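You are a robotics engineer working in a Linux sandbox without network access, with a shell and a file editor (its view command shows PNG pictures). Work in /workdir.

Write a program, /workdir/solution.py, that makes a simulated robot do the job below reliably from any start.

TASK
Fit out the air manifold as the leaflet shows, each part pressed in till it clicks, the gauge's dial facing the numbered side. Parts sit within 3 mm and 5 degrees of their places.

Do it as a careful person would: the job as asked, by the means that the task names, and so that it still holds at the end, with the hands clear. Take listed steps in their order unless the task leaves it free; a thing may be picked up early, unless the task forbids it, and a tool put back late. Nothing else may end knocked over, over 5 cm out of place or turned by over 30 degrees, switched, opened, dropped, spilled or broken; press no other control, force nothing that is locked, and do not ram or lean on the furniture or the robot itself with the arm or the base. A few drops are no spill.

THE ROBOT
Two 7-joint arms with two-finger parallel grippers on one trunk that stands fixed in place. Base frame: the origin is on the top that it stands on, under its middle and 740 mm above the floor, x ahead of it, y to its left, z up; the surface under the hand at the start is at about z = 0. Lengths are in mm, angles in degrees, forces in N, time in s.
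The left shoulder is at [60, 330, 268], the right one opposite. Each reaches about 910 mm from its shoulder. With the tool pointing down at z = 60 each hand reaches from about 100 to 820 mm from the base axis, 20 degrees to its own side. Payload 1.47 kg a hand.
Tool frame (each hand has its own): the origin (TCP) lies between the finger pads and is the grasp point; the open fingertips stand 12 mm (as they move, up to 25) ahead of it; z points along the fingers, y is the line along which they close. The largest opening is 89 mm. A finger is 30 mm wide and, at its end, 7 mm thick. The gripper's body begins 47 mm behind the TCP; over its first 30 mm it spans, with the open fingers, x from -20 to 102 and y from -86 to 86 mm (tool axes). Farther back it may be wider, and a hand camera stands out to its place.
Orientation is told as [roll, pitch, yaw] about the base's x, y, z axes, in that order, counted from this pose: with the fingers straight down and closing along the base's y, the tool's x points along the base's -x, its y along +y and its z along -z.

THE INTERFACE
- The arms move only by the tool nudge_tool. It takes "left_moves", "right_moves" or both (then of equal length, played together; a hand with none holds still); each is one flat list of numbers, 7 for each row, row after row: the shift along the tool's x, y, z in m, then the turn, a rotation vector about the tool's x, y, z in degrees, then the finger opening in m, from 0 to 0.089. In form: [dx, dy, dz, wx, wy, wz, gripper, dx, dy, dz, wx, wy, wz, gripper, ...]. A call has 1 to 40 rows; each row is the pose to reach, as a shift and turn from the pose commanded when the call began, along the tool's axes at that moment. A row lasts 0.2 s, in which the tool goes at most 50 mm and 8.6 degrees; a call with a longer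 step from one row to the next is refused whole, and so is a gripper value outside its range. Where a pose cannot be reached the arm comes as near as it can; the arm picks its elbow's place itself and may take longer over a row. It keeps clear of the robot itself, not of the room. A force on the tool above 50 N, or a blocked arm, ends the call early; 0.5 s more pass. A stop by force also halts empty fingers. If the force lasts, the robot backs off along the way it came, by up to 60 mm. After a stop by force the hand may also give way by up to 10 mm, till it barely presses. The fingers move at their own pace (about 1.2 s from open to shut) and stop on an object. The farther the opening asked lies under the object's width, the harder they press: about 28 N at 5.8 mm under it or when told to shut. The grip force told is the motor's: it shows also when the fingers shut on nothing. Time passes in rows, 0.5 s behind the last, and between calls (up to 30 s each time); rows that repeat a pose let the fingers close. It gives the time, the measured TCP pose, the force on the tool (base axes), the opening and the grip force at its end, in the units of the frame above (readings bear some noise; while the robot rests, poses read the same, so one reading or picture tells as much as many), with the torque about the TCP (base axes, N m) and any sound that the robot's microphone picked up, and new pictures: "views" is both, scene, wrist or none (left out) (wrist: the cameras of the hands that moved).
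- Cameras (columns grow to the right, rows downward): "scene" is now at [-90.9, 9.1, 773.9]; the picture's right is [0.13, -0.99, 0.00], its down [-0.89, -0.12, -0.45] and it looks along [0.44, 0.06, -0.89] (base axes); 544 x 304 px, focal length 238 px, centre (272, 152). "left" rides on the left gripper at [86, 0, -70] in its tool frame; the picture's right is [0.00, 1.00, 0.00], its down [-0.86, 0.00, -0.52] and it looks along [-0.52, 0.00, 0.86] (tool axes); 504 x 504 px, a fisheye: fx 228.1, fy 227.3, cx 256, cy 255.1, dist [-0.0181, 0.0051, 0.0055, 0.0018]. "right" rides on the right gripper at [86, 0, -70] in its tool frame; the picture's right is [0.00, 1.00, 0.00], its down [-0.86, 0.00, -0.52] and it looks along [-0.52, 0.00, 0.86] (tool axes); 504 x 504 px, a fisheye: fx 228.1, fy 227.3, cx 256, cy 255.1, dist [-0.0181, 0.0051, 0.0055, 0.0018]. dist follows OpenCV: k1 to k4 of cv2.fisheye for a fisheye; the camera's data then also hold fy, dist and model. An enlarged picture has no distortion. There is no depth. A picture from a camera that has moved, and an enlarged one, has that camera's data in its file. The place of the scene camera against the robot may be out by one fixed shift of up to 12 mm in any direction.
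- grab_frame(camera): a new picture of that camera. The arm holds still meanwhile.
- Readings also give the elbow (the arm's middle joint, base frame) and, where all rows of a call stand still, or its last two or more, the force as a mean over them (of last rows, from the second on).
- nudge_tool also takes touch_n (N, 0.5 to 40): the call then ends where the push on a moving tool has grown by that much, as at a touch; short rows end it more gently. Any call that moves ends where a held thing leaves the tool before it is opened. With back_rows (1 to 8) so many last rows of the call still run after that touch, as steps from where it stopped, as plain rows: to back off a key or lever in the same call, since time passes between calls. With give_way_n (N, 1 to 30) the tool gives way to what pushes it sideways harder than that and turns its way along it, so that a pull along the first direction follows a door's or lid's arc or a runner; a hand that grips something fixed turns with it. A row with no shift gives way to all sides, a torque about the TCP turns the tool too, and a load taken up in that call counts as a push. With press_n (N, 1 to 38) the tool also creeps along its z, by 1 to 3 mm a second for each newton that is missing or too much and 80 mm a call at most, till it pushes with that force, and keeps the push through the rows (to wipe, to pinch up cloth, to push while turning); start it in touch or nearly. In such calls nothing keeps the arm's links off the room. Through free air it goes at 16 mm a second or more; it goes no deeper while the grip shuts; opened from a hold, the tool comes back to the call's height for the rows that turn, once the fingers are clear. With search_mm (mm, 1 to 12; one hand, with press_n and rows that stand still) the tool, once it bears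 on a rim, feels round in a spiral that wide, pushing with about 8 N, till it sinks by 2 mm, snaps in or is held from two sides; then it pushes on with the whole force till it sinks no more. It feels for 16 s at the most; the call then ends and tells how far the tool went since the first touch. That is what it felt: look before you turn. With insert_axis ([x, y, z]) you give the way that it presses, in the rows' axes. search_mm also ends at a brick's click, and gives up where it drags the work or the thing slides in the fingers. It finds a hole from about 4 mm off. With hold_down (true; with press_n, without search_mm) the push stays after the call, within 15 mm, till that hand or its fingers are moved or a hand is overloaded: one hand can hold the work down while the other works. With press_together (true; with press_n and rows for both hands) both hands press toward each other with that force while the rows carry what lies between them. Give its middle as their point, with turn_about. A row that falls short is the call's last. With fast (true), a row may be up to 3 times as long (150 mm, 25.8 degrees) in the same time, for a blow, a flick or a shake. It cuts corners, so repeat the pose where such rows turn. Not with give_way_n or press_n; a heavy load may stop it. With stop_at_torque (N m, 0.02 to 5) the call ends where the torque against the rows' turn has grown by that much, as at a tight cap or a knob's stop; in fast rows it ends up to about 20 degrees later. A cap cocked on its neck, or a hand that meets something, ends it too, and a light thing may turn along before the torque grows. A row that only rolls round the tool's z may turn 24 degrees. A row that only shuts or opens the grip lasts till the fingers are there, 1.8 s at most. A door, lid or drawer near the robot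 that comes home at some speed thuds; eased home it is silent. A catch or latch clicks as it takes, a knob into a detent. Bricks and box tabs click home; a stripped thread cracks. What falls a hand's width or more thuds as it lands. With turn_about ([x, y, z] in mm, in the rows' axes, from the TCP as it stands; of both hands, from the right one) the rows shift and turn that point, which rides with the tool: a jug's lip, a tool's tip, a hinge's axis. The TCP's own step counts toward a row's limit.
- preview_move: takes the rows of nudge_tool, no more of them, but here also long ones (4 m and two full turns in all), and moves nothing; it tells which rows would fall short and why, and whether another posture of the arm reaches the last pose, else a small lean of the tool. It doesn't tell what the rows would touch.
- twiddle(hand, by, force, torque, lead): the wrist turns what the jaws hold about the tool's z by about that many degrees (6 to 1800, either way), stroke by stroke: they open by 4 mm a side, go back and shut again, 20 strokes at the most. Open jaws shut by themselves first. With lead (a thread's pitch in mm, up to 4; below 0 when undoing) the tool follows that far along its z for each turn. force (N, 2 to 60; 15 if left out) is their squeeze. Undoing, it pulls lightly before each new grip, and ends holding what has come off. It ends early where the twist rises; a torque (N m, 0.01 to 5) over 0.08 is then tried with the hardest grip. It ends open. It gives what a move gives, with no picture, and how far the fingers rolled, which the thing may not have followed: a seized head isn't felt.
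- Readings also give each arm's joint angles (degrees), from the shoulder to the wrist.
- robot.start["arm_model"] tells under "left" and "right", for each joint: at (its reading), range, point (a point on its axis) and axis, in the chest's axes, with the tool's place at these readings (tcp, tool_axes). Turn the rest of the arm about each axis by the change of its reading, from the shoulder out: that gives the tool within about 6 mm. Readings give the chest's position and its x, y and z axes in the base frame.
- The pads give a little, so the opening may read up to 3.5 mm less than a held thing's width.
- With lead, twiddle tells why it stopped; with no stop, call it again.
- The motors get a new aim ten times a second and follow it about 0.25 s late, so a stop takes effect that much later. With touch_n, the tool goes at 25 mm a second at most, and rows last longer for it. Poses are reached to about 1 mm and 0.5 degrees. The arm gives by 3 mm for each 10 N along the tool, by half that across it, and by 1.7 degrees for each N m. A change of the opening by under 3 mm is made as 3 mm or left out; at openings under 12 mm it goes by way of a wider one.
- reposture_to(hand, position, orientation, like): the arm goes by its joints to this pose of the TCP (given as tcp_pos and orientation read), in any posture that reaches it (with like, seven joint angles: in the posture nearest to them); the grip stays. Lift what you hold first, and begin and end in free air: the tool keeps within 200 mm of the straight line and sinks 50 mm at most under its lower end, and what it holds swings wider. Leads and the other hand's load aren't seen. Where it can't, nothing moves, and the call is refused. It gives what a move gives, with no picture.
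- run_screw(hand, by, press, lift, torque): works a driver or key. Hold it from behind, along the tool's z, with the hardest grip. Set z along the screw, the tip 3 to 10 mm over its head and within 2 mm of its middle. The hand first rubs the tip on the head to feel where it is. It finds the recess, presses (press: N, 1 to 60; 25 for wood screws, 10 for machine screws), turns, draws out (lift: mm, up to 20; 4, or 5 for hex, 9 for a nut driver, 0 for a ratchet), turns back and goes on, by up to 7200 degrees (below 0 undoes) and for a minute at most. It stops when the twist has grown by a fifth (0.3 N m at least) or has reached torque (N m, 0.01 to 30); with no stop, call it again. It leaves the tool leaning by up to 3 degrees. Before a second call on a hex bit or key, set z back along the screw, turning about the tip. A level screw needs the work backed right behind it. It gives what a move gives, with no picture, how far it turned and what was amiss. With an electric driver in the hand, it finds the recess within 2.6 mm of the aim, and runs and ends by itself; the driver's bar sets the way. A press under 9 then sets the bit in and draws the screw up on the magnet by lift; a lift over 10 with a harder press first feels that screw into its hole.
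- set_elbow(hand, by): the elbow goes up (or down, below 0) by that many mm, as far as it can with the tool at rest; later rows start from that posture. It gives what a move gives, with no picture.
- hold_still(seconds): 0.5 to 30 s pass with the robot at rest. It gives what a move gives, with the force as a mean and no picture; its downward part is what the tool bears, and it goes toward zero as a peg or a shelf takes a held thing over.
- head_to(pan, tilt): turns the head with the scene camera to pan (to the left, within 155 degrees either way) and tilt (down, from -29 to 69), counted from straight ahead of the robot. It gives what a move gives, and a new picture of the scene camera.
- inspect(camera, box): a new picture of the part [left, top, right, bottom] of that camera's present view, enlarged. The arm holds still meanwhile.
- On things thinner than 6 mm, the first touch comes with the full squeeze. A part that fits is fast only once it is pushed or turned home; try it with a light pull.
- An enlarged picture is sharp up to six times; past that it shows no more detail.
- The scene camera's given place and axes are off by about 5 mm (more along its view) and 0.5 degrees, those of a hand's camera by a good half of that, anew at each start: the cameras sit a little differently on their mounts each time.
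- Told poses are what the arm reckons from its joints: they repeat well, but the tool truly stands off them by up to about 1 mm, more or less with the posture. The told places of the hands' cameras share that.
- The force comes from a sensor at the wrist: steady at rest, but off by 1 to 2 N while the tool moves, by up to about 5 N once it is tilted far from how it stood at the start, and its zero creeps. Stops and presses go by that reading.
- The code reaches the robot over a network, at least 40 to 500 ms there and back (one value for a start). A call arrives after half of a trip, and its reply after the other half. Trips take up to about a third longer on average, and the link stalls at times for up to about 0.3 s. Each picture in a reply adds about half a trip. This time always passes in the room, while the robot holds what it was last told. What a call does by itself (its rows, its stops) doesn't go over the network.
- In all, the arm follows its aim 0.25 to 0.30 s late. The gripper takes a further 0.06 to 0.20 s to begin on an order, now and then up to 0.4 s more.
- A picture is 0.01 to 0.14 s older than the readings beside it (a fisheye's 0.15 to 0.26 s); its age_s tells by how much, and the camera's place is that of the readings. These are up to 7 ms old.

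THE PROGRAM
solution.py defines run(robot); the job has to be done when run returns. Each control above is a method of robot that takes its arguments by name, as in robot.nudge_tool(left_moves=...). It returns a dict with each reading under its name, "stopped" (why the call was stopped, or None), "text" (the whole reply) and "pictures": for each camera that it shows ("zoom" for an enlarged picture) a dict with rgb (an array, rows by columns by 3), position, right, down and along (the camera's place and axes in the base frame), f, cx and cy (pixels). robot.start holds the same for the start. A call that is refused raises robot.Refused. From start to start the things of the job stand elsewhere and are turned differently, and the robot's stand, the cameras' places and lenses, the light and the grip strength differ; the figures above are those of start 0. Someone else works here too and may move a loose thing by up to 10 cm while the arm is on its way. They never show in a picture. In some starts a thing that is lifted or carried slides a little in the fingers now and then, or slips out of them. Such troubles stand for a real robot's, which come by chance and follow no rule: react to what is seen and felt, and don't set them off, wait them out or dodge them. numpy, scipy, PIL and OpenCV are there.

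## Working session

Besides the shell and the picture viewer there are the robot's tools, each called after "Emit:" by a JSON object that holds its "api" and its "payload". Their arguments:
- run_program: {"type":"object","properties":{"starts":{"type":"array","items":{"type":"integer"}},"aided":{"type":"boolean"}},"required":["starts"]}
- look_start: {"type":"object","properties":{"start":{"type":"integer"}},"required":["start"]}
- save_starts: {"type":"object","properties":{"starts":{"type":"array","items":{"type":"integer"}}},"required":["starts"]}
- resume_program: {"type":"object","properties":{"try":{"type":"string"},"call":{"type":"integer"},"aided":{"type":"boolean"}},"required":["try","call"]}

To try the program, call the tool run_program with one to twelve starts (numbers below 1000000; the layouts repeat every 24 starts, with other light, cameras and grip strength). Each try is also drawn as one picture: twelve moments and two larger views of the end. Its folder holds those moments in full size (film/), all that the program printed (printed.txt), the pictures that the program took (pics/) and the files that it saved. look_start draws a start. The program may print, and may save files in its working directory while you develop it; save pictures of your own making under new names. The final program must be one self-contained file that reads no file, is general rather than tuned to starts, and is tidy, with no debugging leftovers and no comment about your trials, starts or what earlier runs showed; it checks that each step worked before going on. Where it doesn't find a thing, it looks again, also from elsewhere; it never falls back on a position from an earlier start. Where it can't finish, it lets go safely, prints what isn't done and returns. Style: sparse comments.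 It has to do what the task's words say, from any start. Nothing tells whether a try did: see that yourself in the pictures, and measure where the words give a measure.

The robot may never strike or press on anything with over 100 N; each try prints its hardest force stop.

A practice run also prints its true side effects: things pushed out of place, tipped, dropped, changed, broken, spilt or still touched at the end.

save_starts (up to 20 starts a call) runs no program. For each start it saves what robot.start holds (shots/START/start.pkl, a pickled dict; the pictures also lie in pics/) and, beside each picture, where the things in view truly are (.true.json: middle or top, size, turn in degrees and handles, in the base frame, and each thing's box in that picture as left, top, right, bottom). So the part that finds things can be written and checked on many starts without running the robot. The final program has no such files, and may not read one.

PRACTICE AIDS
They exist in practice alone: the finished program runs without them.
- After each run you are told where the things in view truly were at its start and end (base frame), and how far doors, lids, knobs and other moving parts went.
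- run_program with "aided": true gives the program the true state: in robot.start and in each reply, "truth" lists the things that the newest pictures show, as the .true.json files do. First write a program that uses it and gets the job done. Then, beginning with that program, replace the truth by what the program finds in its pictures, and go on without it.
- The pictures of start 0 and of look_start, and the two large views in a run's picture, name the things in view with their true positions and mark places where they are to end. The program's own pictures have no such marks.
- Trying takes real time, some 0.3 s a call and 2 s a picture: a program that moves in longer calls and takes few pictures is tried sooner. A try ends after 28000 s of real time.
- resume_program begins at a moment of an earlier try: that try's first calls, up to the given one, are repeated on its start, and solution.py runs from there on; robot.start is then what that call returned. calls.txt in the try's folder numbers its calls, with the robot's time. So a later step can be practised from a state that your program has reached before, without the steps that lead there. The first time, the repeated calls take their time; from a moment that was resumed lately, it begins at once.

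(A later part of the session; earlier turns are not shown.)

```bash
cd /workdir && wc -l src/*.py && cat src/a_geom.py src/b_body.py src/c_shape.py
```

```text
   154 src/a_geom.py
   156 src/b_body.py
   209 src/c_shape.py
   208 src/d_view.py
   203 src/d_wfind.py
   194 src/d_xroom.py
   325 src/e_hand.py
   599 src/f_job.py
  2048 total
"""Fits out the air manifold as its leaflet shows: cartridges, collets, plugs, then the gauge."""
import copy
import heapq
from collections import namedtuple
from contextlib import contextmanager

import cv2
import numpy as np
from scipy.optimize import least_squares
from scipy.spatial import cKDTree
from scipy.spatial.transform import Rotation

HANDS = ("left", "right")
EX, EY, EZ = np.eye(3)
DOWN = np.diag([-1.0, 1.0, -1.0])


class Trouble(Exception):
    """A step did not work; the caller looks again or gives up."""


class Refusal(Trouble):
    """The robot would not carry out a call."""


class Lost(Trouble):
    """A held part is gone from the fingers."""

    def __init__(self, text, place):
        super().__init__(text)
        self.place = place


class Moved(Trouble):
    """The block is no longer where it was measured."""


@contextmanager
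def excused():
    """Lets one of several attempts fail, unless it lost a part."""
    try:
        yield
    except Lost:
        raise
    except Trouble:
        log("   excused:", traceback.format_exc(0).strip()[-110:])  #DEV
        pass


# ---------------------------------------------------------------- geometry

def unit(v):
    v = np.asarray(v, float)
    return v / (np.linalg.norm(v, axis=-1, keepdims=True) + 1e-12)


def norm(v):
    return np.linalg.norm(v, axis=-1)


def turn(vector):
    return Rotation.from_rotvec(np.asarray(vector, float), degrees=True).as_matrix()


def turn_vector(R):
    return Rotation.from_matrix(R).as_rotvec(degrees=True)


def angle(a, b):
    return np.degrees(np.arccos(np.clip(np.sum(unit(a) * unit(b), -1), -1, 1)))


def pose(p=(0, 0, 0), R=np.eye(3)):
    T = np.eye(4)
    T[:3, :3], T[:3, 3] = R, p
    return T


def inverse(T):
    return pose(-T[:3, :3].T @ T[:3, 3], T[:3, :3].T)


def apply(T, points):
    return np.asarray(points, float) @ np.swapaxes(T[..., :3, :3], -1, -2) + (
        T[:3, 3] if T.ndim == 2 else T[..., None, :3, 3])


def shifted(T, offset):
    return pose(T[:3, 3] + offset, T[:3, :3])


def axes(z, x):
    z = unit(z)
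    x = unit(x - z * np.dot(x, z))
    return np.column_stack([x, np.cross(z, x), z])


def heading(degrees):
    a = np.radians(degrees)
    return np.stack([np.cos(a), np.sin(a), np.zeros_like(a)], -1)


def yaw_of(v):
    return float(np.degrees(np.arctan2(v[1], v[0])))


def tool_down(yaw, tilt=0.0):
    return turn(EZ * yaw) @ DOWN @ turn(EY * tilt)


def swing(a, b):
    """The shortest turn from one direction to another."""
    return turn(unit(np.cross(a, b)) * angle(a, b))


class Box:
    """A box whose edges along its own z are rounded, so that it also serves as a cylinder."""

    def __init__(self, T, half, radius=0.0, margin=0.0):
        self.T, self.half, self.radius, self.margin = T, np.array(half, float), radius, margin
        extent = np.abs(T[:3, :3]) @ self.half + margin
        self.low, self.high = T[:3, 3] - extent, T[:3, 3] + extent

    def distance(self, points):
        d = np.abs((points - self.T[:3, 3]) @ self.T[:3, :3]) - self.half
        x, y = d[..., 0] + self.radius, d[..., 1] + self.radius
        side = np.hypot(np.maximum(x, 0), np.maximum(y, 0)) + np.minimum(np.maximum(x, y), 0) - self.radius
        z = d[..., 2]
        outside = np.hypot(np.maximum(side, 0), np.maximum(z, 0))
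        return outside + np.minimum(np.maximum(side, z), 0) - self.margin


def slab(T, half_x, half_y, low, high, radius=0.0, margin=0.0):
    return Box(T @ pose((0, 0, (low + high) / 2)), (half_x, half_y, (high - low) / 2), radius, margin)


def rod(T, radius, low, high, margin=0.0):
    return slab(T, radius, radius, low, high, radius, margin)


def box_gap(spheres, boxes, far=30.0):
    """The least distance, up to `far`, from each set of spheres to the boxes."""
    flat = spheres.reshape(-1, 4)
    low, high = flat[:, :3] - flat[:, 3:] - far, flat[:, :3] + flat[:, 3:] + far
    lowest, highest = low.min(0), high.max(0)
    gap = np.full(len(flat), far)
    for box in boxes:
        if (box.high > lowest).all() and (box.low < highest).all():
            near = np.flatnonzero(low[:, 2] < box.high[2])
            near = near[(low[near, :2] < box.high[:2]).all(1) & (high[near] > box.low).all(1)]
            gap[near] = np.minimum(gap[near], box.distance(flat[near, :3]) - flat[near, 3])
    return gap.reshape(spheres.shape[:-1]).min(-1)


# ---------------------------------------------------------------- the robot's body

def chain(radius, count, a, b, end_radius=None):
    return np.linspace((*a, radius), (*b, end_radius or radius), count)


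def carried(T, spheres):
    return np.concatenate([apply(T, spheres[:, :3]), np.broadcast_to(spheres[:, 3:], (len(T), len(spheres), 1))], -1)


def sphere_gap(A, B):
    centres = (A[..., :3] ** 2).sum(-1)[..., None] + (B[..., :3] ** 2).sum(-1)[:, None] \
        - 2 * A[..., :3] @ B[..., :3].transpose(0, 2, 1)
    return (np.sqrt(np.maximum(centres, 0)) - A[..., 3:] - B[:, None, :, 3]).min((1, 2))


# Spheres (x, y, z, radius) on links 1 to 6 of the right arm, from its shoulder, all joints at zero.
LINKS = [
    np.vstack([chain(48, 2, (0, 0, -80), (0, 0, -40)), chain(50, 3, (0, -8, 0), (0, 50, 0))]),
    np.vstack([chain(50, 4, (0, 78, -5), (0, 78, 105)), chain(47, 2, (0, 40, 105), (0, 0, 105)),
               chain(43, 2, (0, 0, 145), (0, 0, 185))]),
    np.vstack([chain(44, 3, (0, 0, 220), (52, 0, 293)), chain(44, 2, (52, 32, 293), (52, -40, 293))]),
    np.vstack([chain(45, 4, (52, -78, 293), (-25, -78, 405)), chain(45, 2, (-25, -40, 405), (-25, 0, 405)),
               chain(41, 1, (-25, 0, 450), (-25, 0, 450))]),
    np.vstack([chain(41, 2, (-25, 0, 485), (-25, 0, 520)), chain(34, 3, (-25, -35, 560), (-25, -50, 630))]),
    np.vstack([chain(40, 2, (-25, -42, 635), (-25, 18, 635)), chain(42, 2, (-63, 0, 635), (-101, 0, 630)),
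               chain(40, 2, (-101, 0, 670), (-101, 0, 710))]),
]
# Spheres on the gripper's body and camera, in the tool frame.
PALM = np.vstack(
    [chain(r, 3, (0, r - 52, z), (0, 52 - r, z)) for r, z in ((29, -73), (33, -100), (37, -128))]
    + [chain(12, 4, (x, -38, -56), (x, 38, -56)) for x in (-14, 14)]
    + [chain(20, 2, (-42, 0, -88), (-42, 0, -102)), chain(9, 4, (42, 0, -110), (72, 0, -86)),
       [(86, 0, -74, 25)], chain(13, 2, (0, -42, -163), (0, 42, -163))])
CAMERA = pose((86, 0, -70), turn(EY * -31.15) @ turn(EZ * 90))
SIGHT = turn(EY * -15) @ EZ  # from the camera, the middle of what the fingers leave free
PAD = 15.0  # half the width of a finger
YIELD = 0.5  # the most that the arm gives along the tool, in mm for each newton
Plan = namedtuple("Plan", "cost way q")


def tip_depth(opening):
    """How far the fingertips stand ahead of the TCP: the linkage swings on a 55 mm arm."""
    return np.sqrt(55.0 ** 2 - (opening / 2 - 9) ** 2) - 30.2


def finger_spheres(opening):
    y, z = opening / 2, tip_depth(opening)
    one = np.vstack(
        [chain(0.5, 7, (-13.5, y + dy, z - 0.5), (13.5, y + dy, z - 0.5)) for dy in (0.5, 6.5)]
        + [chain(3.5, 5, (-11.5, y + 3.5, z - dz), (11.5, y + 3.5, z - dz)) for dz in (5, 13, 23, 35)]
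        + [chain(6, 3, (0, y + 6, z - 14), (0, y + 7, z - 36)),
           chain(14, 3, (0, y + 10, z - 50), (0, y + 29, z - 76))])
    return np.vstack([one, one * (1, -1, 1, 1)])


class Arm:
    """Kinematics of one arm, for many postures at once."""

    def __init__(self, model, chest):
        self.low, self.high = np.array(model["range"], float).T
        self._set_joints(apply(chest, model["point"]), unit(model["axis"]) @ chest[:3, :3].T)
        self.tool = chest @ pose(model["tcp"], axes(model["tool_axes"][2], np.array(model["tool_axes"][0])))
        frames = self.frames(-np.array([model["at"]], float))[0]
        self.tool = frames[6] @ self.tool
        self._set_joints(np.array([apply(F, p) for F, p in zip(frames, self.point)]),
                         np.einsum("jab,jb->ja", frames[:, :3, :3], self.axis))
        self.shoulder = self.point[1]
        self.links = [s * (1, self.axis[0, 2].round(), 1, 1) + (*self.shoulder, 0) for s in LINKS]
        self._sample_postures()

    def _set_joints(self, point, axis):
        self.point, self.axis = point, axis
        self.skew = np.cross(np.eye(3), axis[:, None, :])

    def _sample_postures(self):
        Q = np.random.default_rng(0).uniform((-170, -95, -110, 15, -165, -70, 0), (170, 105, 110, 176, 165, 170, 0),
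                                             (120000, 7))
        T = np.concatenate([self.frames(q)[:, 6] @ self.tool for q in np.split(Q, 40)])
        useful = (T[:, 0, 3] > -80) & (T[:, 2, 3] > -40) & (T[:, 2, 3] < 560)
        self.known, self.known_poses = Q[useful], T[useful]
        self.tree = cKDTree(self._key(self.known_poses))

    @staticmethod
    def _key(T):
        return np.hstack([T[:, :3, 3] - 120 * T[:, :3, 2], 130 * T[:, :3, 2]])

    def seeds(self, targets, count):
        """For each target the nearest sampled postures, their last joint turned to suit."""
        index = self.tree.query(self._key(targets), count)[1].reshape(len(targets), count)
        Q, R, x = self.known[index], self.known_poses[index, :3, :3], targets[:, None, :3, 0]
        roll = np.degrees(np.arctan2((x * R[..., 1]).sum(-1), (x * R[..., 0]).sum(-1)))
        Q[..., 6] = np.clip(roll * np.sign(self.axis[6] @ self.tool[:3, 2]), -160, 160)
        return Q

    def frames(self, Q):
        a = np.radians(Q)[..., None, None]
        R = np.eye(3) + np.sin(a) * self.skew + (1 - np.cos(a)) * (self.skew @ self.skew)
        F = np.zeros((len(Q), 7, 4, 4))
        F[..., :3, :3], F[..., 3, 3] = R, 1
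        F[..., :3, 3] = self.point - np.einsum("njab,jb->nja", R, self.point)
        for j in range(1, 7):
            F[:, j] = F[:, j - 1] @ F[:, j]
        return F

    def fk(self, q):
        return self.frames(np.array([q], float))[0, 6] @ self.tool

    def ik(self, targets, seeds, steps=40, spare=8.0):
        """Damped least squares from each seed; returns the postures and which of them arrived."""
        Q = np.array(seeds, float)
        targets = np.broadcast_to(targets, (len(Q), 4, 4))
        active = np.arange(len(Q))
        low, high = self.low + spare, self.high - spare
        for _ in range(steps):
            F = self.frames(Q[active])
            T, goal = F[:, 6] @ self.tool, targets[active]
            twist = Rotation.from_matrix(goal[:, :3, :3] @ T[:, :3, :3].transpose(0, 2, 1)).as_rotvec()
            error = np.hstack([goal[:, :3, 3] - T[:, :3, 3], 200 * twist])
            busy = norm(error) > 0.2
            active, F, T, error = active[busy], F[busy], T[busy], error[busy]
            if not len(active):
                break
            axis = np.einsum("njab,jb->nja", F[..., :3, :3], self.axis)
            point = np.einsum("njab,jb->nja", F[..., :3, :3], self.point) + F[..., :3, 3]
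            J = np.concatenate([np.cross(axis, T[:, None, :3, 3] - point), 200 * axis], -1)
            push = np.einsum("njk,nk->nj", J, error)
            J[((Q[active] <= low) & (push < 0)) | ((Q[active] >= high) & (push > 0))] = 0
            H = J.transpose(0, 2, 1) @ J + 100 * np.eye(6)
            step = np.degrees(J @ np.linalg.solve(H, error[..., None]))[..., 0]
            step *= np.minimum(1, 25 / (np.abs(step).max(1, keepdims=True) + 1e-9))
            Q[active] = np.clip(Q[active] + step, low, high)
        arrived = np.ones(len(Q), bool)
        arrived[active] = False
        return Q, arrived

    def link_spheres(self, F):
        return [carried(F[:, j], s) for j, s in enumerate(self.links)]


def trunk_boxes(arms):
    lean = pose((-10, 0, 110), turn(EY * -13.4))
    boxes = [rod(pose(), 50, 0, 90), slab(pose((-28, 0, 0)), 99, 31, 88, 112, 8), slab(lean, 27, 19, -10, 640),
             slab(pose((-115, 0, 0)), 60, 55, 720, 820)]
    for arm in arms:
        foot = pose((*arm.shoulder[:2], 0))
        boxes += [rod(foot, 47, 0, 200), rod(foot, 64, 0, 12), slab(shifted(foot, -70 * EX), 30, 28, 0, 65)]
    return boxes


def keep_out_boxes(arms):
    """The space around the arms' feet that the robot's controller keeps the tools out of."""
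    feet = [pose((*arm.shoulder[:2] + (13, 0), 0)) for arm in arms]
    return [box for foot in feet for box in (rod(foot, 60, 0, 200), rod(foot, 69, 54, 80))]




# ---------------------------------------------------------------- the shapes of things

ANY, BRASS, BLUE, ORANGE, YELLOW, BRONZE, RED, STEEL, BLACK, PAPER = range(10)


def circle(radius, height, spacing):
    around = heading(np.linspace(0, 360, int(2 * np.pi * radius / spacing) + 4, endpoint=False))
    return radius * around + height * EZ, np.cross(EZ, around)


class Turned:
    """A body of revolution. Each corner of its outline is (radius, height, paint up to the next corner),
    with a last 0 where the corner shows only as part of the silhouette."""

    def __init__(self, *outline, T=np.eye(4)):
        self.T = T
        self.corners = np.array([c[:2] for c in outline], float)
        self.sides = np.roll(self.corners, -1, 0) - self.corners
        self.normals = unit(self.sides[:, ::-1] * (1, -1))
        rims = []
        for i, corner in enumerate(outline):
            if corner[0]:
                points, along = circle(*corner[:2], 2.0)
                faces = [n[0] * np.cross(along, EZ) + n[1] * EZ for n in self.normals[[i - 1, i]]]
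                rims.append((points, along, np.stack(faces, 1), np.full(len(points), len(corner) == 3)))
        self.rims = [np.concatenate(r) for r in zip(*rims)]
        spots = []
        for corner, side, normal, (_, _, paint, *_) in zip(self.corners, self.sides, self.normals, outline):
            count = int(round(norm(side) / 3.5))
            for share in (np.arange(count) + 0.5) / max(count, 1) if paint else ():
                points, along = circle(*corner + share * side, 3.5)
                spots.append(np.c_[points, normal[0] * np.cross(along, EZ) + normal[1] * EZ, [paint] * len(points)])
        self.spots = np.vstack(spots)
        tenths = np.round(self.corners * 10 + (0, 20)).astype(np.int32)
        section = cv2.fillPoly(np.zeros(tenths.max(0)[::-1] + 20, "u1"), [tenths], 1)
        self.solid = cv2.erode(section, np.ones((3, 3))) > 0

    def contains(self, points):
        row = np.clip(points[..., 2] * 10 + 20.5, 0, self.solid.shape[0] - 1).astype(int)
        return self.solid[row, np.minimum(norm(points[..., :2]) * 10 + 0.5, self.solid.shape[1] - 1).astype(int)]

    def edges(self, eye):
        points, along, faces, crisp = self.rims
        shown = crisp | (np.einsum("nfk,nk->nf", faces, eye - points).prod(1) < 0)
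        points, along = [points[shown]], [along[shown]]
        for (r, h), side, (out, up) in zip(self.corners, self.sides, self.normals):
            facing = (r - up / max(out, 1e-6) * (eye[2] - h)) / (norm(eye[:2]) + 1e-6)
            if out > 0.5 and abs(facing) < 1 and side[1] > 2:
                share = (np.arange(side[1] // 1.5) + 0.5)[:, None] / (side[1] // 1.5)
                for radial in heading(yaw_of(eye) + np.degrees(np.arccos(facing)) * np.array([1, -1])):
                    line = side[0] * radial + side[1] * EZ
                    points.append(r * radial + h * EZ + share * line)
                    along.append(np.tile(unit(line), (len(share), 1)))
        return np.vstack(points), np.vstack(along)


class Plate:
    """A box seen from above: the outline of its top face, and holes (x, y, radius) in it."""

    def __init__(self, half_x, half_y, height, paint, holes=(), spacing=4.0, T=np.eye(4)):
        self.T, self.box = T, slab(pose(), half_x, half_y, 0, height)
        rims = [(points + (x, y, 0), along) for x, y, r in holes for points, along in [circle(r, height, spacing / 2)]]
        for along, across, length, offset in ((EX, EY, half_x, half_y), (EY, EX, half_y, half_x)):
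            line = np.linspace(5 - length, length - 5, int(2 * length / spacing))[:, None] * along + height * EZ
            rims += [(line + s * offset * across, np.tile(along, (len(line), 1))) for s in (1, -1)]
        self.rims = [np.vstack(r) for r in zip(*rims)]
        grid = np.stack(np.meshgrid(*(np.linspace(4 - h, h - 4, int(h / spacing) + 2) for h in (half_x, half_y))), -1)
        grid = grid.reshape(-1, 2)
        for x, y, r in holes:
            grid = grid[norm(grid - (x, y)) > r + 2]
        self.spots = np.c_[grid, np.tile((height, 0, 0, 1, paint), (len(grid), 1))]

    def contains(self, points):
        return (np.abs(points - self.box.T[:3, 3]) < self.box.half - 0.2).all(-1)

    def edges(self, eye):
        return self.rims


Features = namedtuple("Features", "edges along spots paints")


def features(bodies, T, eye):
    """The edge points and the painted spots of the bodies that face the eye unhidden, in the base frame."""
    frames = [T @ body.T for body in bodies]
    edges, along, spots, paints = [], [], [], []
    for body, F in zip(bodies, frames):
        own_eye = apply(inverse(F), eye)
        points, tangents = body.edges(own_eye)
        squarely = (unit(own_eye - body.spots[:, :3]) * body.spots[:, 3:6]).sum(1)
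        facing = body.spots[squarely > np.where(body.spots[:, 6] == STEEL, 0.8 * squarely.max(), 0.35)]
        edges.append(apply(F, points))
        along.append(tangents @ F[:3, :3].T)
        spots.append(apply(F, facing[:, :3]))
        paints.append(facing[:, 6].astype(int))
    edges, along, spots, paints = map(np.concatenate, (edges, along, spots, paints))
    points = np.vstack([edges, spots])
    rays = points[:, None] + unit(eye - points)[:, None] * np.geomspace(0.6, 45, 16)[:, None]
    seen = ~np.any([body.contains(apply(inverse(F), rays)).any(1) for body, F in zip(bodies, frames)], 0)
    edge_seen, spot_seen = seen[:len(edges)], seen[len(edges):]
    return Features(edges[edge_seen], along[edge_seen], spots[spot_seen], paints[spot_seen])


def cartridge(r):
    return [Turned((r - 2.5, 0, ANY, 0), (r - 1.65, 0.7, BRASS), (r - 1.65, 2.8, ANY), (r - 1.65, 4.7, BRASS),
                   (r - 1.65, 8.2, ANY), (r - 1.65, 10.2, BRASS), (r - 1.65, 13.7, BRASS, 0), (r, 13.7, BRASS),
                   (r, 22.6, ANY), (r - 0.4, 23, BRASS, 0), (r - 3.75, 23, ANY), (r - 4.55, 21.9, BRASS),
                   (r - 4.55, 13, ANY), (r - 6.65, 11.6, BRASS), (r - 6.65, 0, BRASS))]


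def collet(r, paint):
    return [Turned((r - 3.2, 0, ANY, 0), (r - 2.3, 1.3, BRASS), (r - 2.3, 9.2, ANY, 0), (r, 9.2, paint),
                   (r, 16.2, ANY), (r - 0.8, 17, paint), (r - 3.3, 17, ANY), (r - 4.45, 15.8, paint),
                   (r - 4.45, 9, BRASS), (r - 4.45, 0, ANY))]


def lying(tilt, height, middle, roll=0):
    return pose((0, 0, height), turn(EY * tilt) @ turn(EZ * roll)) @ pose((0, 0, -middle))


class Kind:
    """One sort of part. Its origin is the foot of its stem, and its z points to its head.

    `solids` are (radius, from, to), the stem first. Taken from the head's end, the fingertips reach down to
    `hold` and close to `width`. `rests` are the ways it lies about, `upsets` those after a fall.
    `seat` is the height of its foot when fitted, and `mouth` that of the hole it goes into."""

    def __init__(self, name, bodies, paint, solids, hold, width, rests, upsets, seat, mouth):
        self.name, self.bodies, self.paint, self.solids = name, bodies, paint, solids
        self.hold, self.width, self.seat, self.mouth = hold, width, seat, mouth
        self.rests, self.upsets = rests, upsets
        self.neck, self.length = solids[0][2], solids[-1][2]
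        self.middle = EZ * self.length / 2
        self.sure = {STEEL: 0.33, BRONZE: 0.38}.get(paint, 0.44)  # the score from which a sighting is trusted
        self.skin = np.vstack([apply(body.T, np.vstack([body.rims[0], body.spots[:, :3]])) for body in bodies])

    def boxes(self, T):
        boxes = [rod(T, *solid) for solid in self.solids]
        return boxes[:-1] + [rod(T @ DIAL, 19.6, 0, 20)] if self is GAUGE else boxes


class Part:
    """A part seen on the table, or held: then `T` is its pose in the tool frame."""

    def __init__(self, kind, T, score=1.0):
        self.kind, self.T, self.score = kind, T, score
        self.spoiled, self.balked = [], []  # the grasps that failed, and the hands that did not get there
        self.use, self.resting = "move", True
        self.taken = DOWN  # how the tool was turned when it took the part up

    def middle(self):
        return apply(self.T, self.kind.middle)

    def lowest(self):
        return apply(self.T, self.kind.skin)[:, 2].min()

    def spheres(self):
        along = [chain(r, 3, (0, 0, low + min(r, (high - low) / 2)), (0, 0, high - min(r, (high - low) / 2)))
                 for r, low, high in self.kind.solids]
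        return carried(self.T[None], np.vstack(along))[0]


def ring(name, bodies, paint, r, stem, neck, length, seat, mouth):
    solids = [(stem, 0, neck), (r, neck, length)]
    upsets = [lying(180, length / 2, length / 2), lying(83, r - 0.4, length / 2)]
    return Kind(name, bodies, paint, solids, neck + 0.5, 2 * r, [pose()], upsets, seat, mouth)


def plug(name, bodies, paint, solids, hold, width, rests, upsets=()):
    return Kind(name, bodies, paint, solids, hold, width, [*rests, pose((0, 0, 2))], list(upsets), 32, 55)


LARGE = ring("large cartridge", cartridge(14.05), BRASS, 14.05, 12.4, 13.7, 23, 24, 38)
SMALL = ring("small cartridge", cartridge(11.8), BRASS, 11.8, 10.15, 13.7, 23, 24, 38)
BLUE_COLLET = ring("blue collet", collet(11.75, BLUE), BLUE, 11.75, 9.5, 9.1, 17, 38, 47)
ORANGE_COLLET = ring("orange collet", collet(9.57, ORANGE), ORANGE, 9.57, 7.3, 9.1, 17, 38, 47)
HOSE_TAIL = plug("hose tail", [
    Turned((6, 0, ANY), (7, 0, STEEL), (7, 23.4, ANY), (9, 23.4, ANY), (9, 25, ANY), (5.6, 25, STEEL),
           (5.6, 39, ANY, 0), (6.4, 39, STEEL), (5.6, 45, ANY, 0), (6.4, 45, STEEL), (5.3, 51, ANY),
           (3.85, 51, ANY), (3.85, 24, ANY, 0), (6, 22, ANY, 0))],
    STEEL, [(7, 0, 23), (9, 23, 25), (6.4, 25, 51)], 29, 12.5, [lying(96, 9, 25.5)])
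STOPPER = plug("stopper", [
    Turned((0, 0, YELLOW), (5.9, 0, ANY), (7.1, 1.2, YELLOW, 0), (7.1, 23.2, YELLOW), (9.9, 23.2, YELLOW),
           (9.9, 26, ANY), (8.3, 26, YELLOW, 0), (8.3, 41, ANY, 0), (7.8, 42, YELLOW), (0, 42, ANY))],
    YELLOW, [(7, 0, 23), (9.9, 23, 26), (8.4, 26, 42)], 29, 16.8, [lying(83, 9.6, 21)], [lying(180, 21, 21)])
SILENCER = plug("silencer", [
    Turned((0, 0, BRASS), (4, 0, ANY), (5, 1, BRASS, 0), (5, 23, BRASS, 0), (8.6, 23, BRASS), (8.6, 31, ANY),
           (7.5, 31, BRONZE, 0), (5.5, 48, ANY), (4.5, 49, BRONZE, 0), (0, 49, ANY))],
    BRONZE, [(5, 0, 23), (9, 23, 31), (7.5, 31, 49)], 22, 16.5, [lying(90, 8, 24.5)])
# The gauge's dial faces along its y.
DIAL = pose((0, -10, 54.3), turn(EX * -90))
GAUGE = plug("gauge", [
    Turned((0, 0, BRASS), (4, 0, ANY), (5, 1, BRASS, 0), (5, 23, BRASS, 0), (7.5, 23, BRASS), (7.5, 31, ANY),
           (4, 31, BRASS, 0), (4, 36, ANY, 0), (0, 36, ANY)),
    Turned((0, 0, BLACK), (18.2, 0, ANY), (19.7, 1.5, BLACK), (19.7, 19.5, ANY), (17.5, 19.5, PAPER), (0, 19.5, ANY),
           T=DIAL)],
    BRASS, [(5, 0, 23), (8, 23, 35), (19.6, 35, 74)], 45, 20, [lying(90, 10, 37, -90), lying(90, 10, 37, 90)])
KINDS = (LARGE, SMALL, BLUE_COLLET, ORANGE_COLLET, HOSE_TAIL, STOPPER, SILENCER, GAUGE)

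# The leaflet's steps: a kind of part and the number of its port.
STEPS = [(LARGE, 1), (LARGE, 2), (SMALL, 3), (LARGE, 4), (SMALL, 5),
         (BLUE_COLLET, 1), (BLUE_COLLET, 2), (ORANGE_COLLET, 3), (BLUE_COLLET, 4), (ORANGE_COLLET, 5),
         (HOSE_TAIL, 1), (STOPPER, 2), (HOSE_TAIL, 4), (SILENCER, 5), (GAUGE, 3)]

# The block's x runs from port 1 to port 5; its numbered side faces along -y.
PORTS, BLOCK_TOP = np.arange(-80.0, 81, 40), 38.0
BLOCK = [Plate(101.5, 21.8, BLOCK_TOP, RED, [(x, 0, r) for x, r in zip(PORTS, (13.5, 13.5, 11.4, 13.5, 11.4))])]
```

```bash
cd /workdir && cat src/d_view.py src/d_wfind.py
```

```text
# ---------------------------------------------------------------- pictures

# Hue and its spread, and the least saturation, of each coloured paint against the bare table.
HUES = {BRASS: (70, 12, 0.2), BLUE: (-116, 14, 0.2), ORANGE: (37, 11, 0.35), YELLOW: (80, 7, 0.6),
        BRONZE: (57, 7, 0.5), RED: (9, 10, 0.4)}


def ramp(x, low, high):
    return np.clip((x - low) / (high - low), 0, 1)


def blur(image, sigma):
    return cv2.GaussianBlur(image, (0, 0), sigma)


def sample(image, pixels):
    maps = pixels.astype(np.float32)
    return cv2.remap(image, maps[..., 0], maps[..., 1], cv2.INTER_LINEAR, borderMode=cv2.BORDER_CONSTANT)


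class View:
    """An undistorted picture with its camera. `usable` is zero where the robot hides the room."""

    def __init__(self, picture, correction=np.eye(4), tint=None):
        self.T = correction @ pose(picture["position"], np.column_stack([picture[k] for k in ("right", "down", "along")]))
        self.eye, self.f = self.T[:3, 3], picture["f"]
        self.centre = np.array([picture["cx"], picture["cy"]]) - 0.5
        self.rgb = picture["rgb"]
        self.shade = blur(np.log(self.rgb.astype(np.float32) + 12), 0.7)
        self.chroma = -np.diff(self.shade, axis=2)
        self.usable = np.pad(np.ones(np.subtract(self.rgb.shape[:2], 6), np.float32), 3)
        self.tint = self._commonest_tint() if tint is None else tint
        self._maps = {}

    def _commonest_tint(self):
        chroma = blur(self.chroma, 2)[::4, ::4][self.rgb[::4, ::4, 1] > 60]
        tint = np.median(chroma, 0)
        for width in (0.1, 0.05, 0.03, 0.02, 0.02):
            tint = np.average(chroma, 0, np.exp(-(norm(chroma - tint) / width) ** 2) + 1e-9)
        return tint.astype(np.float32)

    def project(self, points):
        p = (points - self.eye) @ self.T[:3, :3]
        return self.centre + self.f * p[..., :2] / np.maximum(p[..., 2:], 1.0)

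    def on_level(self, pixels, height):
        rays = np.concatenate([(pixels - self.centre) / self.f, np.ones_like(pixels[..., :1])], -1) @ self.T[:3, :3].T
        return self.eye + rays * (height - self.eye[2]) / np.minimum(rays[..., 2:], -1e-3)

    def grain(self, point):
        """The size of a pixel at that point, in mm."""
        return np.dot(point - self.eye, self.T[:3, 2]) / self.f

    def sees(self, points):
        column, row = np.clip(self.project(points).round(), 0, np.subtract(self.usable.shape[::-1], 1)).astype(int).T
        return self.usable[row, column] > 0.5

    def outline(self, points):
        """A mask of the convex hull of the points."""
        hull = cv2.convexHull(np.clip(self.project(points), -3000, 3000).round().astype(np.int32))
        return cv2.fillConvexPoly(np.zeros(self.usable.shape, "u1"), hull, 1) > 0

    def hide(self, spheres):
        ring = heading(np.arange(0, 360, 30))
        for *middle, radius in spheres:
            if np.dot(middle - self.eye, self.T[:3, 2]) > radius and norm(middle - self.eye) > 1.2 * radius:
                facing = axes(middle - self.eye, self.T[:3, 0] + 0.1 * self.T[:3, 1])
                self.usable[self.outline(middle + radius * ring @ facing.T)] = 0

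    def maps(self, point, step):
        """Maps shrunk to suit a search in steps of so many mm: the sharp edges, and how well each paint fits."""
        shrink = max(1, int(round(0.7 * step / self.grain(point))))
        if shrink not in self._maps:
            def reduced(image):
                return cv2.resize(image, None, fx=1 / shrink, fy=1 / shrink, interpolation=cv2.INTER_AREA)

            sharp = self.shade - 0.8 * blur(self.shade, 2.5)
            gx, gy = cv2.Sobel(sharp, -1, 1, 0) / 8, cv2.Sobel(sharp, -1, 0, 1) / 8
            edges = blur(np.dstack([(gx * gx - gy * gy).sum(2), 2 * (gx * gy).sum(2)]), 1.0)
            edges = reduced(blur(edges / (norm(edges)[..., None] + 0.0008), 0.3 * shrink))
            edges *= 1.3 / (norm(edges)[..., None] + 0.3)
            u, v = np.moveaxis(reduced(self.chroma) - self.tint, -1, 0)
            hue, saturation = np.degrees(np.arctan2(v, u)), np.hypot(u, v)
            light = reduced(self.shade[..., 1])
            light = light - np.median(light)
            paints = {paint: np.exp(-((hue - mean) / spread) ** 4) * ramp(saturation, 0.6 * least, least)
                      for paint, (mean, spread, least) in HUES.items()}
            glare = ramp(reduced(self.rgb[..., :2].max(2).astype(np.float32)), 235, 250) * (u < 0.2)
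            paints[BRASS] = np.maximum(paints[BRASS] * ramp(saturation, 1.0, 0.7), 0.8 * glare)
            grey = ramp(saturation, 0.25, 0.12)
            span = int(13 / (shrink * self.grain(point)))
            disc = cv2.getStructuringElement(cv2.MORPH_ELLIPSE, (2 * span + 1, 2 * span + 1))
            streak = cv2.morphologyEx(blur(np.clip(-v, 0, 0.08), 1.0), cv2.MORPH_TOPHAT, disc)
            brighter = ramp(cv2.dilate(light, np.ones((span // 4 * 2 + 1,) * 2)) - blur(light, span + 1), -0.05, 0.12)
            paints[STEEL] = grey * ramp(streak, 0.012, 0.035) * brighter
            paints[BLACK], paints[PAPER] = grey * ramp(light, 0, -0.3), grey * ramp(light, -0.3, 0)
            usable = reduced(self.usable)
            self._maps[shrink] = (shrink, np.dstack([edges * usable[..., None], usable]),
                                  {paint: (fit * usable).astype(np.float32) for paint, fit in paints.items()})
        return self._maps[shrink]

    def sharp_edges(self):
        """The pixels on edges that are too sharp to be shadows."""
        fine = blur(self.shade, 0.8)
        slope = np.sqrt((cv2.Sobel(fine, -1, 1, 0) ** 2 + cv2.Sobel(fine, -1, 0, 1) ** 2).mean(2)) / 8
        crest = slope - blur(slope, 4) > max(0.008, 2.2 * np.median(slope))
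        count, labels, stats, _ = cv2.connectedComponentsWithStats((crest & (self.usable > 0)).astype("u1"))
        return (stats[:, cv2.CC_STAT_AREA] > 12)[labels] & (labels > 0)

    def normals(self, points, along):
        return unit(self.project(points + 0.05 * along) - self.project(points))[:, ::-1] * (1, -1)

    def scores(self, bodies, T, offsets, step, count=90):
        """How well the shape fits at each offset from the pose, for offsets that lie `step` mm apart."""
        shrink, edge_map, paint_maps = self.maps(T[:3, 3] + offsets.mean(0), step)
        edges, along, spots, paints = features(bodies, T, self.eye - offsets.mean(0))
        moved = (offsets @ self.T[:3, :3]).astype(np.float32)

        def read(image, points):
            p = ((points - self.eye) @ self.T[:3, :3]).astype(np.float32)[:, None] + moved
            scale = np.float32(self.f / shrink) / np.maximum(p[..., 2], 1)
            x, y = (p[..., k] * scale + np.float32((self.centre[k] + 0.5) / shrink - 0.5) for k in (0, 1))
            return cv2.remap(image, x, y, cv2.INTER_LINEAR, borderMode=cv2.BORDER_CONSTANT)

        few = np.linspace(0, len(edges) - 1, min(count, len(edges))).astype(int)
        nx, ny = self.normals(edges[few] + offsets.mean(0), along[few]).T.astype(np.float32)
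        found = read(edge_map, edges[few])
        seen = np.maximum(found[..., 2].mean(0), 0.6)
        edge = ((nx * nx - ny * ny) @ found[..., 0] + (2 * nx * ny) @ found[..., 1]) / len(few) / seen
        around = heading(np.arange(0, 360, 20)) @ self.T[:3, :3].T
        beyond = edges[(edges @ around.T).argmax(0)] + 5 * around
        colour = 1.0
        for paint in set(paints):
            points = spots[paints == paint]
            fit = read(paint_maps[paint], points[::len(points) // 20 + 1]).mean(0) / seen
            if paint not in (BLACK, PAPER):
                fit = fit * (1 - read(paint_maps[paint], beyond).mean(0))
            colour = colour * (0.05 + 0.95 * np.minimum(fit, 1)) ** (len(points) / len(spots))
        return (0.7 * edge + 0.3) * colour

    def nearest_edges(self, points, along, reach):
        """Looks across each expected edge for a step in the picture: its pixel, the way across, and a weight."""
        pixels, across = self.project(points), self.normals(points, along)
        offsets = np.linspace(-1, 1, 41) * (2 * reach + 2)
        lines = pixels[:, None] + across[:, None] * offsets[:, None]
        forward, aside = 0.7 * across[:, None], across[:, None, ::-1] * (1, -1)
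        step = norm(np.mean([sample(self.shade, lines + s * aside + forward)
                             - sample(self.shade, lines + s * aside - forward) for s in (-1.5, 0, 1.5)], 0))
        before, here, after = step[:, :-2], step[:, 1:-1], step[:, 2:]
        merit = ((here > before) & (here >= after)) * here ** 2 / (here ** 2 + 0.003)
        merit = merit * np.exp(-0.5 * (offsets[1:-1] / reach) ** 2)
        best = (np.arange(len(points)), merit.argmax(1))
        between = 0.5 * (before - after)[best] / np.minimum(before + after - 2 * here, -1e-6)[best]
        found = offsets[1:-1][best[1]] + np.clip(between, -1, 1) * (offsets[1] - offsets[0])
        return pixels + across * found[:, None], across, merit[best]


def nudged(T, change, centre):
    """Shifts a pose by change[:3] and turns it by change[3:] about the centre."""
    R = turn(change[3:])
    return pose(centre + change[:3] + R @ (T[:3, 3] - centre), R @ T[:3, :3])


def refine(views, bodies, T, freedom, reach=1.2, centre=EZ * 15):
    """Pulls a shape's edges onto the pictures' edges. `freedom` has a row for each way that it may move:
    a shift and turn that would be no surprise. Returns the pose and the share of its edges that were found."""
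    start, centre, amounts = T, apply(T, centre), np.zeros(len(freedom))
    for window in np.geomspace(reach, 0.15, 8):
        matches = []
        for view in views:
            edges, along, _, _ = features(bodies, T, view.eye)
            seen = view.sees(edges)
            if seen.sum() > np.clip(0.15 * len(seen), 8, 40):
                width = max(window / view.grain(centre), 0.8)
                pixels, across, merit = view.nearest_edges(edges[seen], along[seen], width)
                matches.append((view, apply(inverse(T), edges[seen]), pixels, across * (merit / width)[:, None], merit))
        if not matches:
            return T, 0.0

        def misses(a):
            P = nudged(start, a @ freedom, centre)
            return np.concatenate([((v.project(apply(P, p)) - u) * n).sum(1) for v, p, u, n, _ in matches])

        base = misses(amounts)
        J = np.column_stack([(misses(amounts + 0.01 * e) - base) / 0.01 for e in np.eye(len(amounts))])
        amounts = amounts - np.linalg.solve(J.T @ J + np.eye(len(amounts)), J.T @ base + amounts)
        T = nudged(start, amounts @ freedom, centre)
    return T, float(np.concatenate([m[-1] for m in matches]).mean())


def grid(half_x, half_y, step):
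    x, y = (np.arange(-(h // step), h // step + 1) * step for h in (half_x, half_y))
    return np.stack(np.meshgrid(x, y, [0.0]), -1).reshape(-1, 3)


def search(view, bodies, poses, offsets, step, count=1):
    """The best few placings of a shape, as (score, pose), that lie apart from each other."""
    scores = np.array([np.concatenate([view.scores(bodies, T, some, step) for some in
                                       np.array_split(offsets, len(offsets) // 20000 + 1)]) for T in poses])
    best = []
    for _ in range(count):
        i, k = np.unravel_index(scores.argmax(), scores.shape)
        best.append((float(scores[i, k]), shifted(poses[i], offsets[k])))
        alike = [np.trace(T[:3, :3].T @ poses[i][:3, :3]) > 2.9 for T in poses]
        scores[np.ix_(alike, norm(offsets - offsets[k]) < 1.6 * step)] = -1
    return best


# ---------------------------------------------------------------- finding things

BOARD = 16.0  # the height of the kit boards
RESTING, FALLEN, LEANING = range(3)  # which poses a search tries


def headings(kind, rest, step):
    """The rest pose turned all ways that look different."""
    alike = abs(rest[2, 2]) > 0.99 and kind is not GAUGE
    return [pose(R=turn(EZ * yaw)) @ rest for yaw in ([0] if alike else np.arange(0, 360, step))]


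def promising(view, paint, area, step, tile=50):
    """Tiles of the places on the table that show both the paint and sharp edges."""
    shrink, edges, paints = view.maps(area.mean(0), step)
    pixels = (view.project(area + 10 * EZ)[:, None] + 0.5) / shrink - 0.5
    spread = max(4, 6 / (shrink * view.grain(area.mean(0))))
    colour, busy = (np.concatenate([sample(image, some)[:, 0] for some in np.array_split(pixels, 8) if len(some)])
                    for image in (blur(paints[paint], spread), blur(norm(edges[..., :2]), spread)))
    area = area[(colour > (0.45 if paint == STEEL else 0.12)) & (busy > 0.2)]
    tiles = np.round(area[:, :2] / tile) @ (1, 1000)
    return [area[tiles == t] for t in np.unique(tiles) if (tiles == t).sum() * step ** 2 > 30]


def fit(views, kind, poses, freedom):
    """Refines each pose and returns the best as a part."""
    fits = [refine(views, kind.bodies, T, np.diag(freedom), centre=kind.middle) for T in poses]
    return Part(kind, *max(fits, key=lambda f: f[1]))


def leanings(kind):
    """The ways in which a part may lean on something."""
    poses = [lying(tilt, 0, kind.length / 2, roll) for tilt in range(20, 161, 20)
             for roll in ((-120, -90, -60, 60, 90, 120) if kind is GAUGE else (0,))]
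    return [shifted(T, -EZ * apply(T, kind.skin)[:, 2].min()) for T in poses]


def spot(view, kind, area, step, effort):
    """Whatever looks like this kind of part within an area of the table."""
    rests = leanings(kind) if effort == LEANING else kind.rests + kind.upsets * (effort == FALLEN)
    freedom = (3, 3, 3, 6, 6, 6) if effort == LEANING else (3, 3, 1, 3, 3, 6)
    mark = kind.skin[np.abs(kind.skin[:, 2] - (12 if kind is GAUGE else 0.7 * kind.length)) < 5].mean(0)
    parts = []
    for tile in promising(view, kind.paint, area, step):
        for rest in rests:
            poses = [shifted(T, -apply(T, mark) * (1, 1, 0)) for T in headings(kind, rest, 6 * step)]
            high = apply(rest, mark)[2]
            levels = (0.0, BOARD) if effort == FALLEN and high < 20 else (0.0,)
            offsets = np.vstack([view.on_level(view.project(tile + 10 * EZ), high + z) - high * EZ for z in levels])
            found = [(score, T) for score, T in search(view, kind.bodies, poses, offsets, step, 6) if score > 0.2]
            while found:
                score, first = found[0]
                middle = apply(first, kind.middle)
                same = [norm(apply(T, kind.middle) - middle) < 12 for _, T in found]
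                tries = [T for (_, T), s in zip(found, same) if s][:3]
                if kind is HOSE_TAIL:
                    tries += [nudged(T, np.r_[0, 0, 0, 0, 0, 180], middle) for T in tries]
                part = fit([view], kind, tries, freedom)
                part.T = shifted(part.T, unit(view.eye - middle) * max(0, -part.lowest()))
                part.coarse, part.fine = score, part.score  #DEV
                part.score *= np.sqrt(score) * (0.93 if effort == LEANING else 1)
                part.resting = any(rest is T for T in kind.rests) and middle[2] < apply(rest, kind.middle)[2] + 1
                parts.append(part)
                found = [f for f, s in zip(found, same) if not s]
    kept, taken = [], np.zeros(view.usable.shape, np.float32)
    for part in sorted(parts, key=lambda p: -p.score):
        skin = apply(part.T, kind.skin)
        if sample(taken, view.project(skin)[None]).mean() < 0.3:
            kept.append(part)
            taken[view.outline(skin)] = 1
    return kept


def held_pose(view, part, width, offsets, settle, rise, up):
    """The pose of a held part, which may have slid or turned between the pads; all is told in the tool frame.
    `settle` puts a supposed pose at its height, and `rise` is the doubt about that height."""
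    kind, before, grip = part.kind, part.T, EZ * (tip_depth(width) - 6)
    step, held = norm(offsets[1] - offsets[0]), apply(inverse(before), grip)
    firm, loose = np.diag([1, 1, rise, 0.3, 0.3, 1]), np.diag([1, 1, rise, 1.5, 3.6, 1])
    poses = [settle(nudged(before, np.r_[0, 0, 0, tilt * EY], grip)) for tilt in range(-32, 33, 4)]
    slides = np.arange(-8, 8.1, step)[:, None] * up * (1, 0, 1)
    tries = [(T, firm) for _, T in search(view, kind.bodies, [settle(before)], offsets, step, 4)]
    tries += [(settle(T), firm) for T in (before, search(view, kind.bodies, [before], slides, step)[0][1])]
    tries += [(T, loose) for _, T in search(view, kind.bodies, poses, offsets, step, 5)]
    fits = [refine([view], kind.bodies, T, freedom, centre=held) for T, freedom in tries]
    shown = np.array([len(features(kind.bodies, T, view.eye).edges) for T, _ in fits])
    merits = (np.array([score for _, score in fits]) - 0.2) * shown / shown.max()
    for i, (T, _) in enumerate(fits):
        shift = apply(T, held) - grip
        merits[i] -= 0.004 * norm(shift) + min(0.018 * norm(np.cross(shift, up)), 0.1)
        merits[i] -= min(0.012 * angle(T[:3, 2], before[:3, 2]), 0.05)
    T, score = fits[merits.argmax()]
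    log("in hand", kind.name, apply(T, kind.middle) - part.middle(), turn_vector(T[:3, :3] @ before[:3, :3].T), round(score, 2), np.round(np.array(merits) * 100).astype(int))  #DEV
    return T if score > 0.36 else settle(before)


def distinct(parts):
    """Of the parts that were seen at the same place, only the best fitting."""
    kept = []
    for part in sorted(parts, key=lambda p: -p.score):
        if all(min(box.distance(part.middle()) for box in k.kind.boxes(k.T)) > 2 for k in kept):
            kept.append(part)
    return kept


def straightened(part):
    """The pose of a part, set exactly upright if it stands nearly so."""
    axis = part.T[:3, 2] * np.sign(part.T[2, 2])
    if angle(axis, EZ) > 4:
        return part.T
    top = apply(part.T, EZ * part.kind.length * (part.T[2, 2] > 0) * 0.8)
    return nudged(part.T, np.r_[0, 0, 0, turn_vector(swing(axis, EZ))], top)


def flat(T):
    return pose(T[:3, 3] * (1, 1, 0), turn(EZ * yaw_of(T[:3, 0])))


def block_places(view):
    """Rough poses of the block in a distant view, the likeliest first."""
    area = grid(240, 640, 5) + (330, 0, 0)
    found = []
    for tile in promising(view, RED, area, 5, 200):
        offsets = view.on_level(view.project(tile + 10 * EZ), BLOCK_TOP) - BLOCK_TOP * EZ
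        found += search(view, BLOCK, [pose(R=turn(EZ * yaw)) for yaw in range(0, 180, 4)], offsets, 5)
    return sorted(found, key=lambda f: -f[0])


def fit_block(view, near, half, bodies=BLOCK):
    """The block's pose and score in a close view, searched around a rough pose."""
    poses = [near @ pose(R=turn(EZ * yaw)) for yaw in np.arange(-(half // 5), half // 5 + 1) * 1.5]
    T = search(view, bodies, poses, grid(half, half, 2), 2)[0][1]
    fits = [refine([view], bodies, T @ pose(R=turn(EZ * flip)), np.diag([3, 3, 4, 0.5, 0.5, 2]), 3, EZ * BLOCK_TOP)
            for flip in (0, 180)]
    return max(fits, key=lambda f: f[1])


def calibrate(sightings):
    """How each camera truly sits on its gripper, and where the block is, from (hand, tool pose, view, block pose)."""
    marks = np.array([(x, y, BLOCK_TOP) for x in (-80, 0, 80) for y in (-15, 15)], float)
    names = sorted({name for name, *_ in sightings})
    first = flat(sightings[0][3])

    def unpack(x):
        corrections = {name: nudged(np.eye(4), c, CAMERA[:3, 3]) for name, c in zip(names, x[3:].reshape(-1, 6))}
        return corrections, nudged(first, np.r_[x[:2], 0, 0, 0, x[2]], first[:3, 3])

    def misses(x):
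        corrections, block = unpack(x)
        apart = [(view.project(apply(tool @ inverse(corrections[name]) @ inverse(tool) @ block, marks))
                  - view.project(apply(seen, marks))).ravel() * view.grain(block[:3, 3]) / 0.3
                 for name, tool, view, seen in sightings]
        return np.concatenate(apart + [(x[3:].reshape(-1, 6) / (3, 3, 3, 0.4, 0.4, 0.4)).ravel()])

    result = least_squares(misses, np.zeros(3 + 6 * len(names)), loss="soft_l1", f_scale=3)
    return *unpack(result.x), 0.3 * np.sqrt(np.mean(result.fun ** 2))


def stereo(a, b, size=560, f=230.0):
    """The points in space that two views, a short way apart, agree on."""
    along = unit(b.eye - a.eye)
    facing = axes(a.T[:3, 2] - along * (a.T[:3, 2] @ along), along)
    rays = np.dstack([*(np.mgrid[:size, :size][::-1] - size / 2) / f, np.ones((size, size))]) @ facing.T
    images, usable = [], []
    for view in (a, b):
        pixels = view.project(view.eye + 100 * rays)
        grey = sample(view.shade.mean(2), pixels)
        images.append(np.clip((blur(grey, 0.8) - blur(grey, 4)) * 400, -128, 127))
        usable.append(cv2.erode(sample(view.usable, pixels), np.ones((15, 15))) > 0.9)
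    matcher = cv2.StereoSGBM_create(20, 64, 7, 200, 800, 1, 0, 25, 30, 1)
    shift = matcher.compute(*(np.pad(image + 128, ((0, 0), (84, 0))).astype("u1") for image in images))[:, 84:] / 16
    columns = np.clip(np.arange(size) - shift, 0, size - 1).round().astype(int)
    own, twin = images[0], np.take_along_axis(images[1], columns, 1)
    good = (shift > 20) & usable[0] & np.take_along_axis(usable[1], columns, 1)
    good &= blur(np.abs(cv2.Sobel(own, -1, 1, 0)), 1.5) > 64
    good &= blur(own * twin, 3) > 0.85 * np.sqrt(blur(own * own, 3) * blur(twin * twin, 3))
    return a.eye + rays[good] * (f * norm(b.eye - a.eye) / shift[good])[:, None]


def standing_cards(points):
    """A box for each broad, tall thing among the points, reaching down to the table and back behind its face."""
    points = points[(points[:, 2] > 55) & (points[:, 0] > 380) & (np.abs(points[:, :2]) < 1200).all(1)]
    cells = tuple((points[:, :2] // 10 + 120).astype(int).T)
    count = np.zeros((241, 241), np.float32)
    np.add.at(count, cells, 1)
    labels = cv2.connectedComponents(cv2.dilate((count > 5).astype("u1"), np.ones((3, 3))))[1]
    boxes = []
    for label in range(1, labels.max() + 1):
        own = face = points[labels[cells] == label]
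        if (count[labels == label] > 5).sum() < 30:
            continue
        for _ in range(5):
            middle, normal = face.mean(0), np.linalg.eigh(np.cov(face.T))[1][:, 0]
            off = np.abs((own - middle) @ normal)
            face = own[off < max(3 * np.median(off), 5)]
        normal = normal * np.sign(normal[2] - normal[0])
        T = pose(middle, axes(normal, np.cross(EZ, normal)))
        left, right = np.percentile(apply(inverse(T), face)[:, 0], (0.2, 99.8))
        foot = -middle[2] / max(T[2, 1], 0.3)
        boxes.append(slab(T @ pose(((left + right) / 2, foot + 140, 0)), (right - left) / 2 + 4, 165, -150, 3))
    return boxes
```

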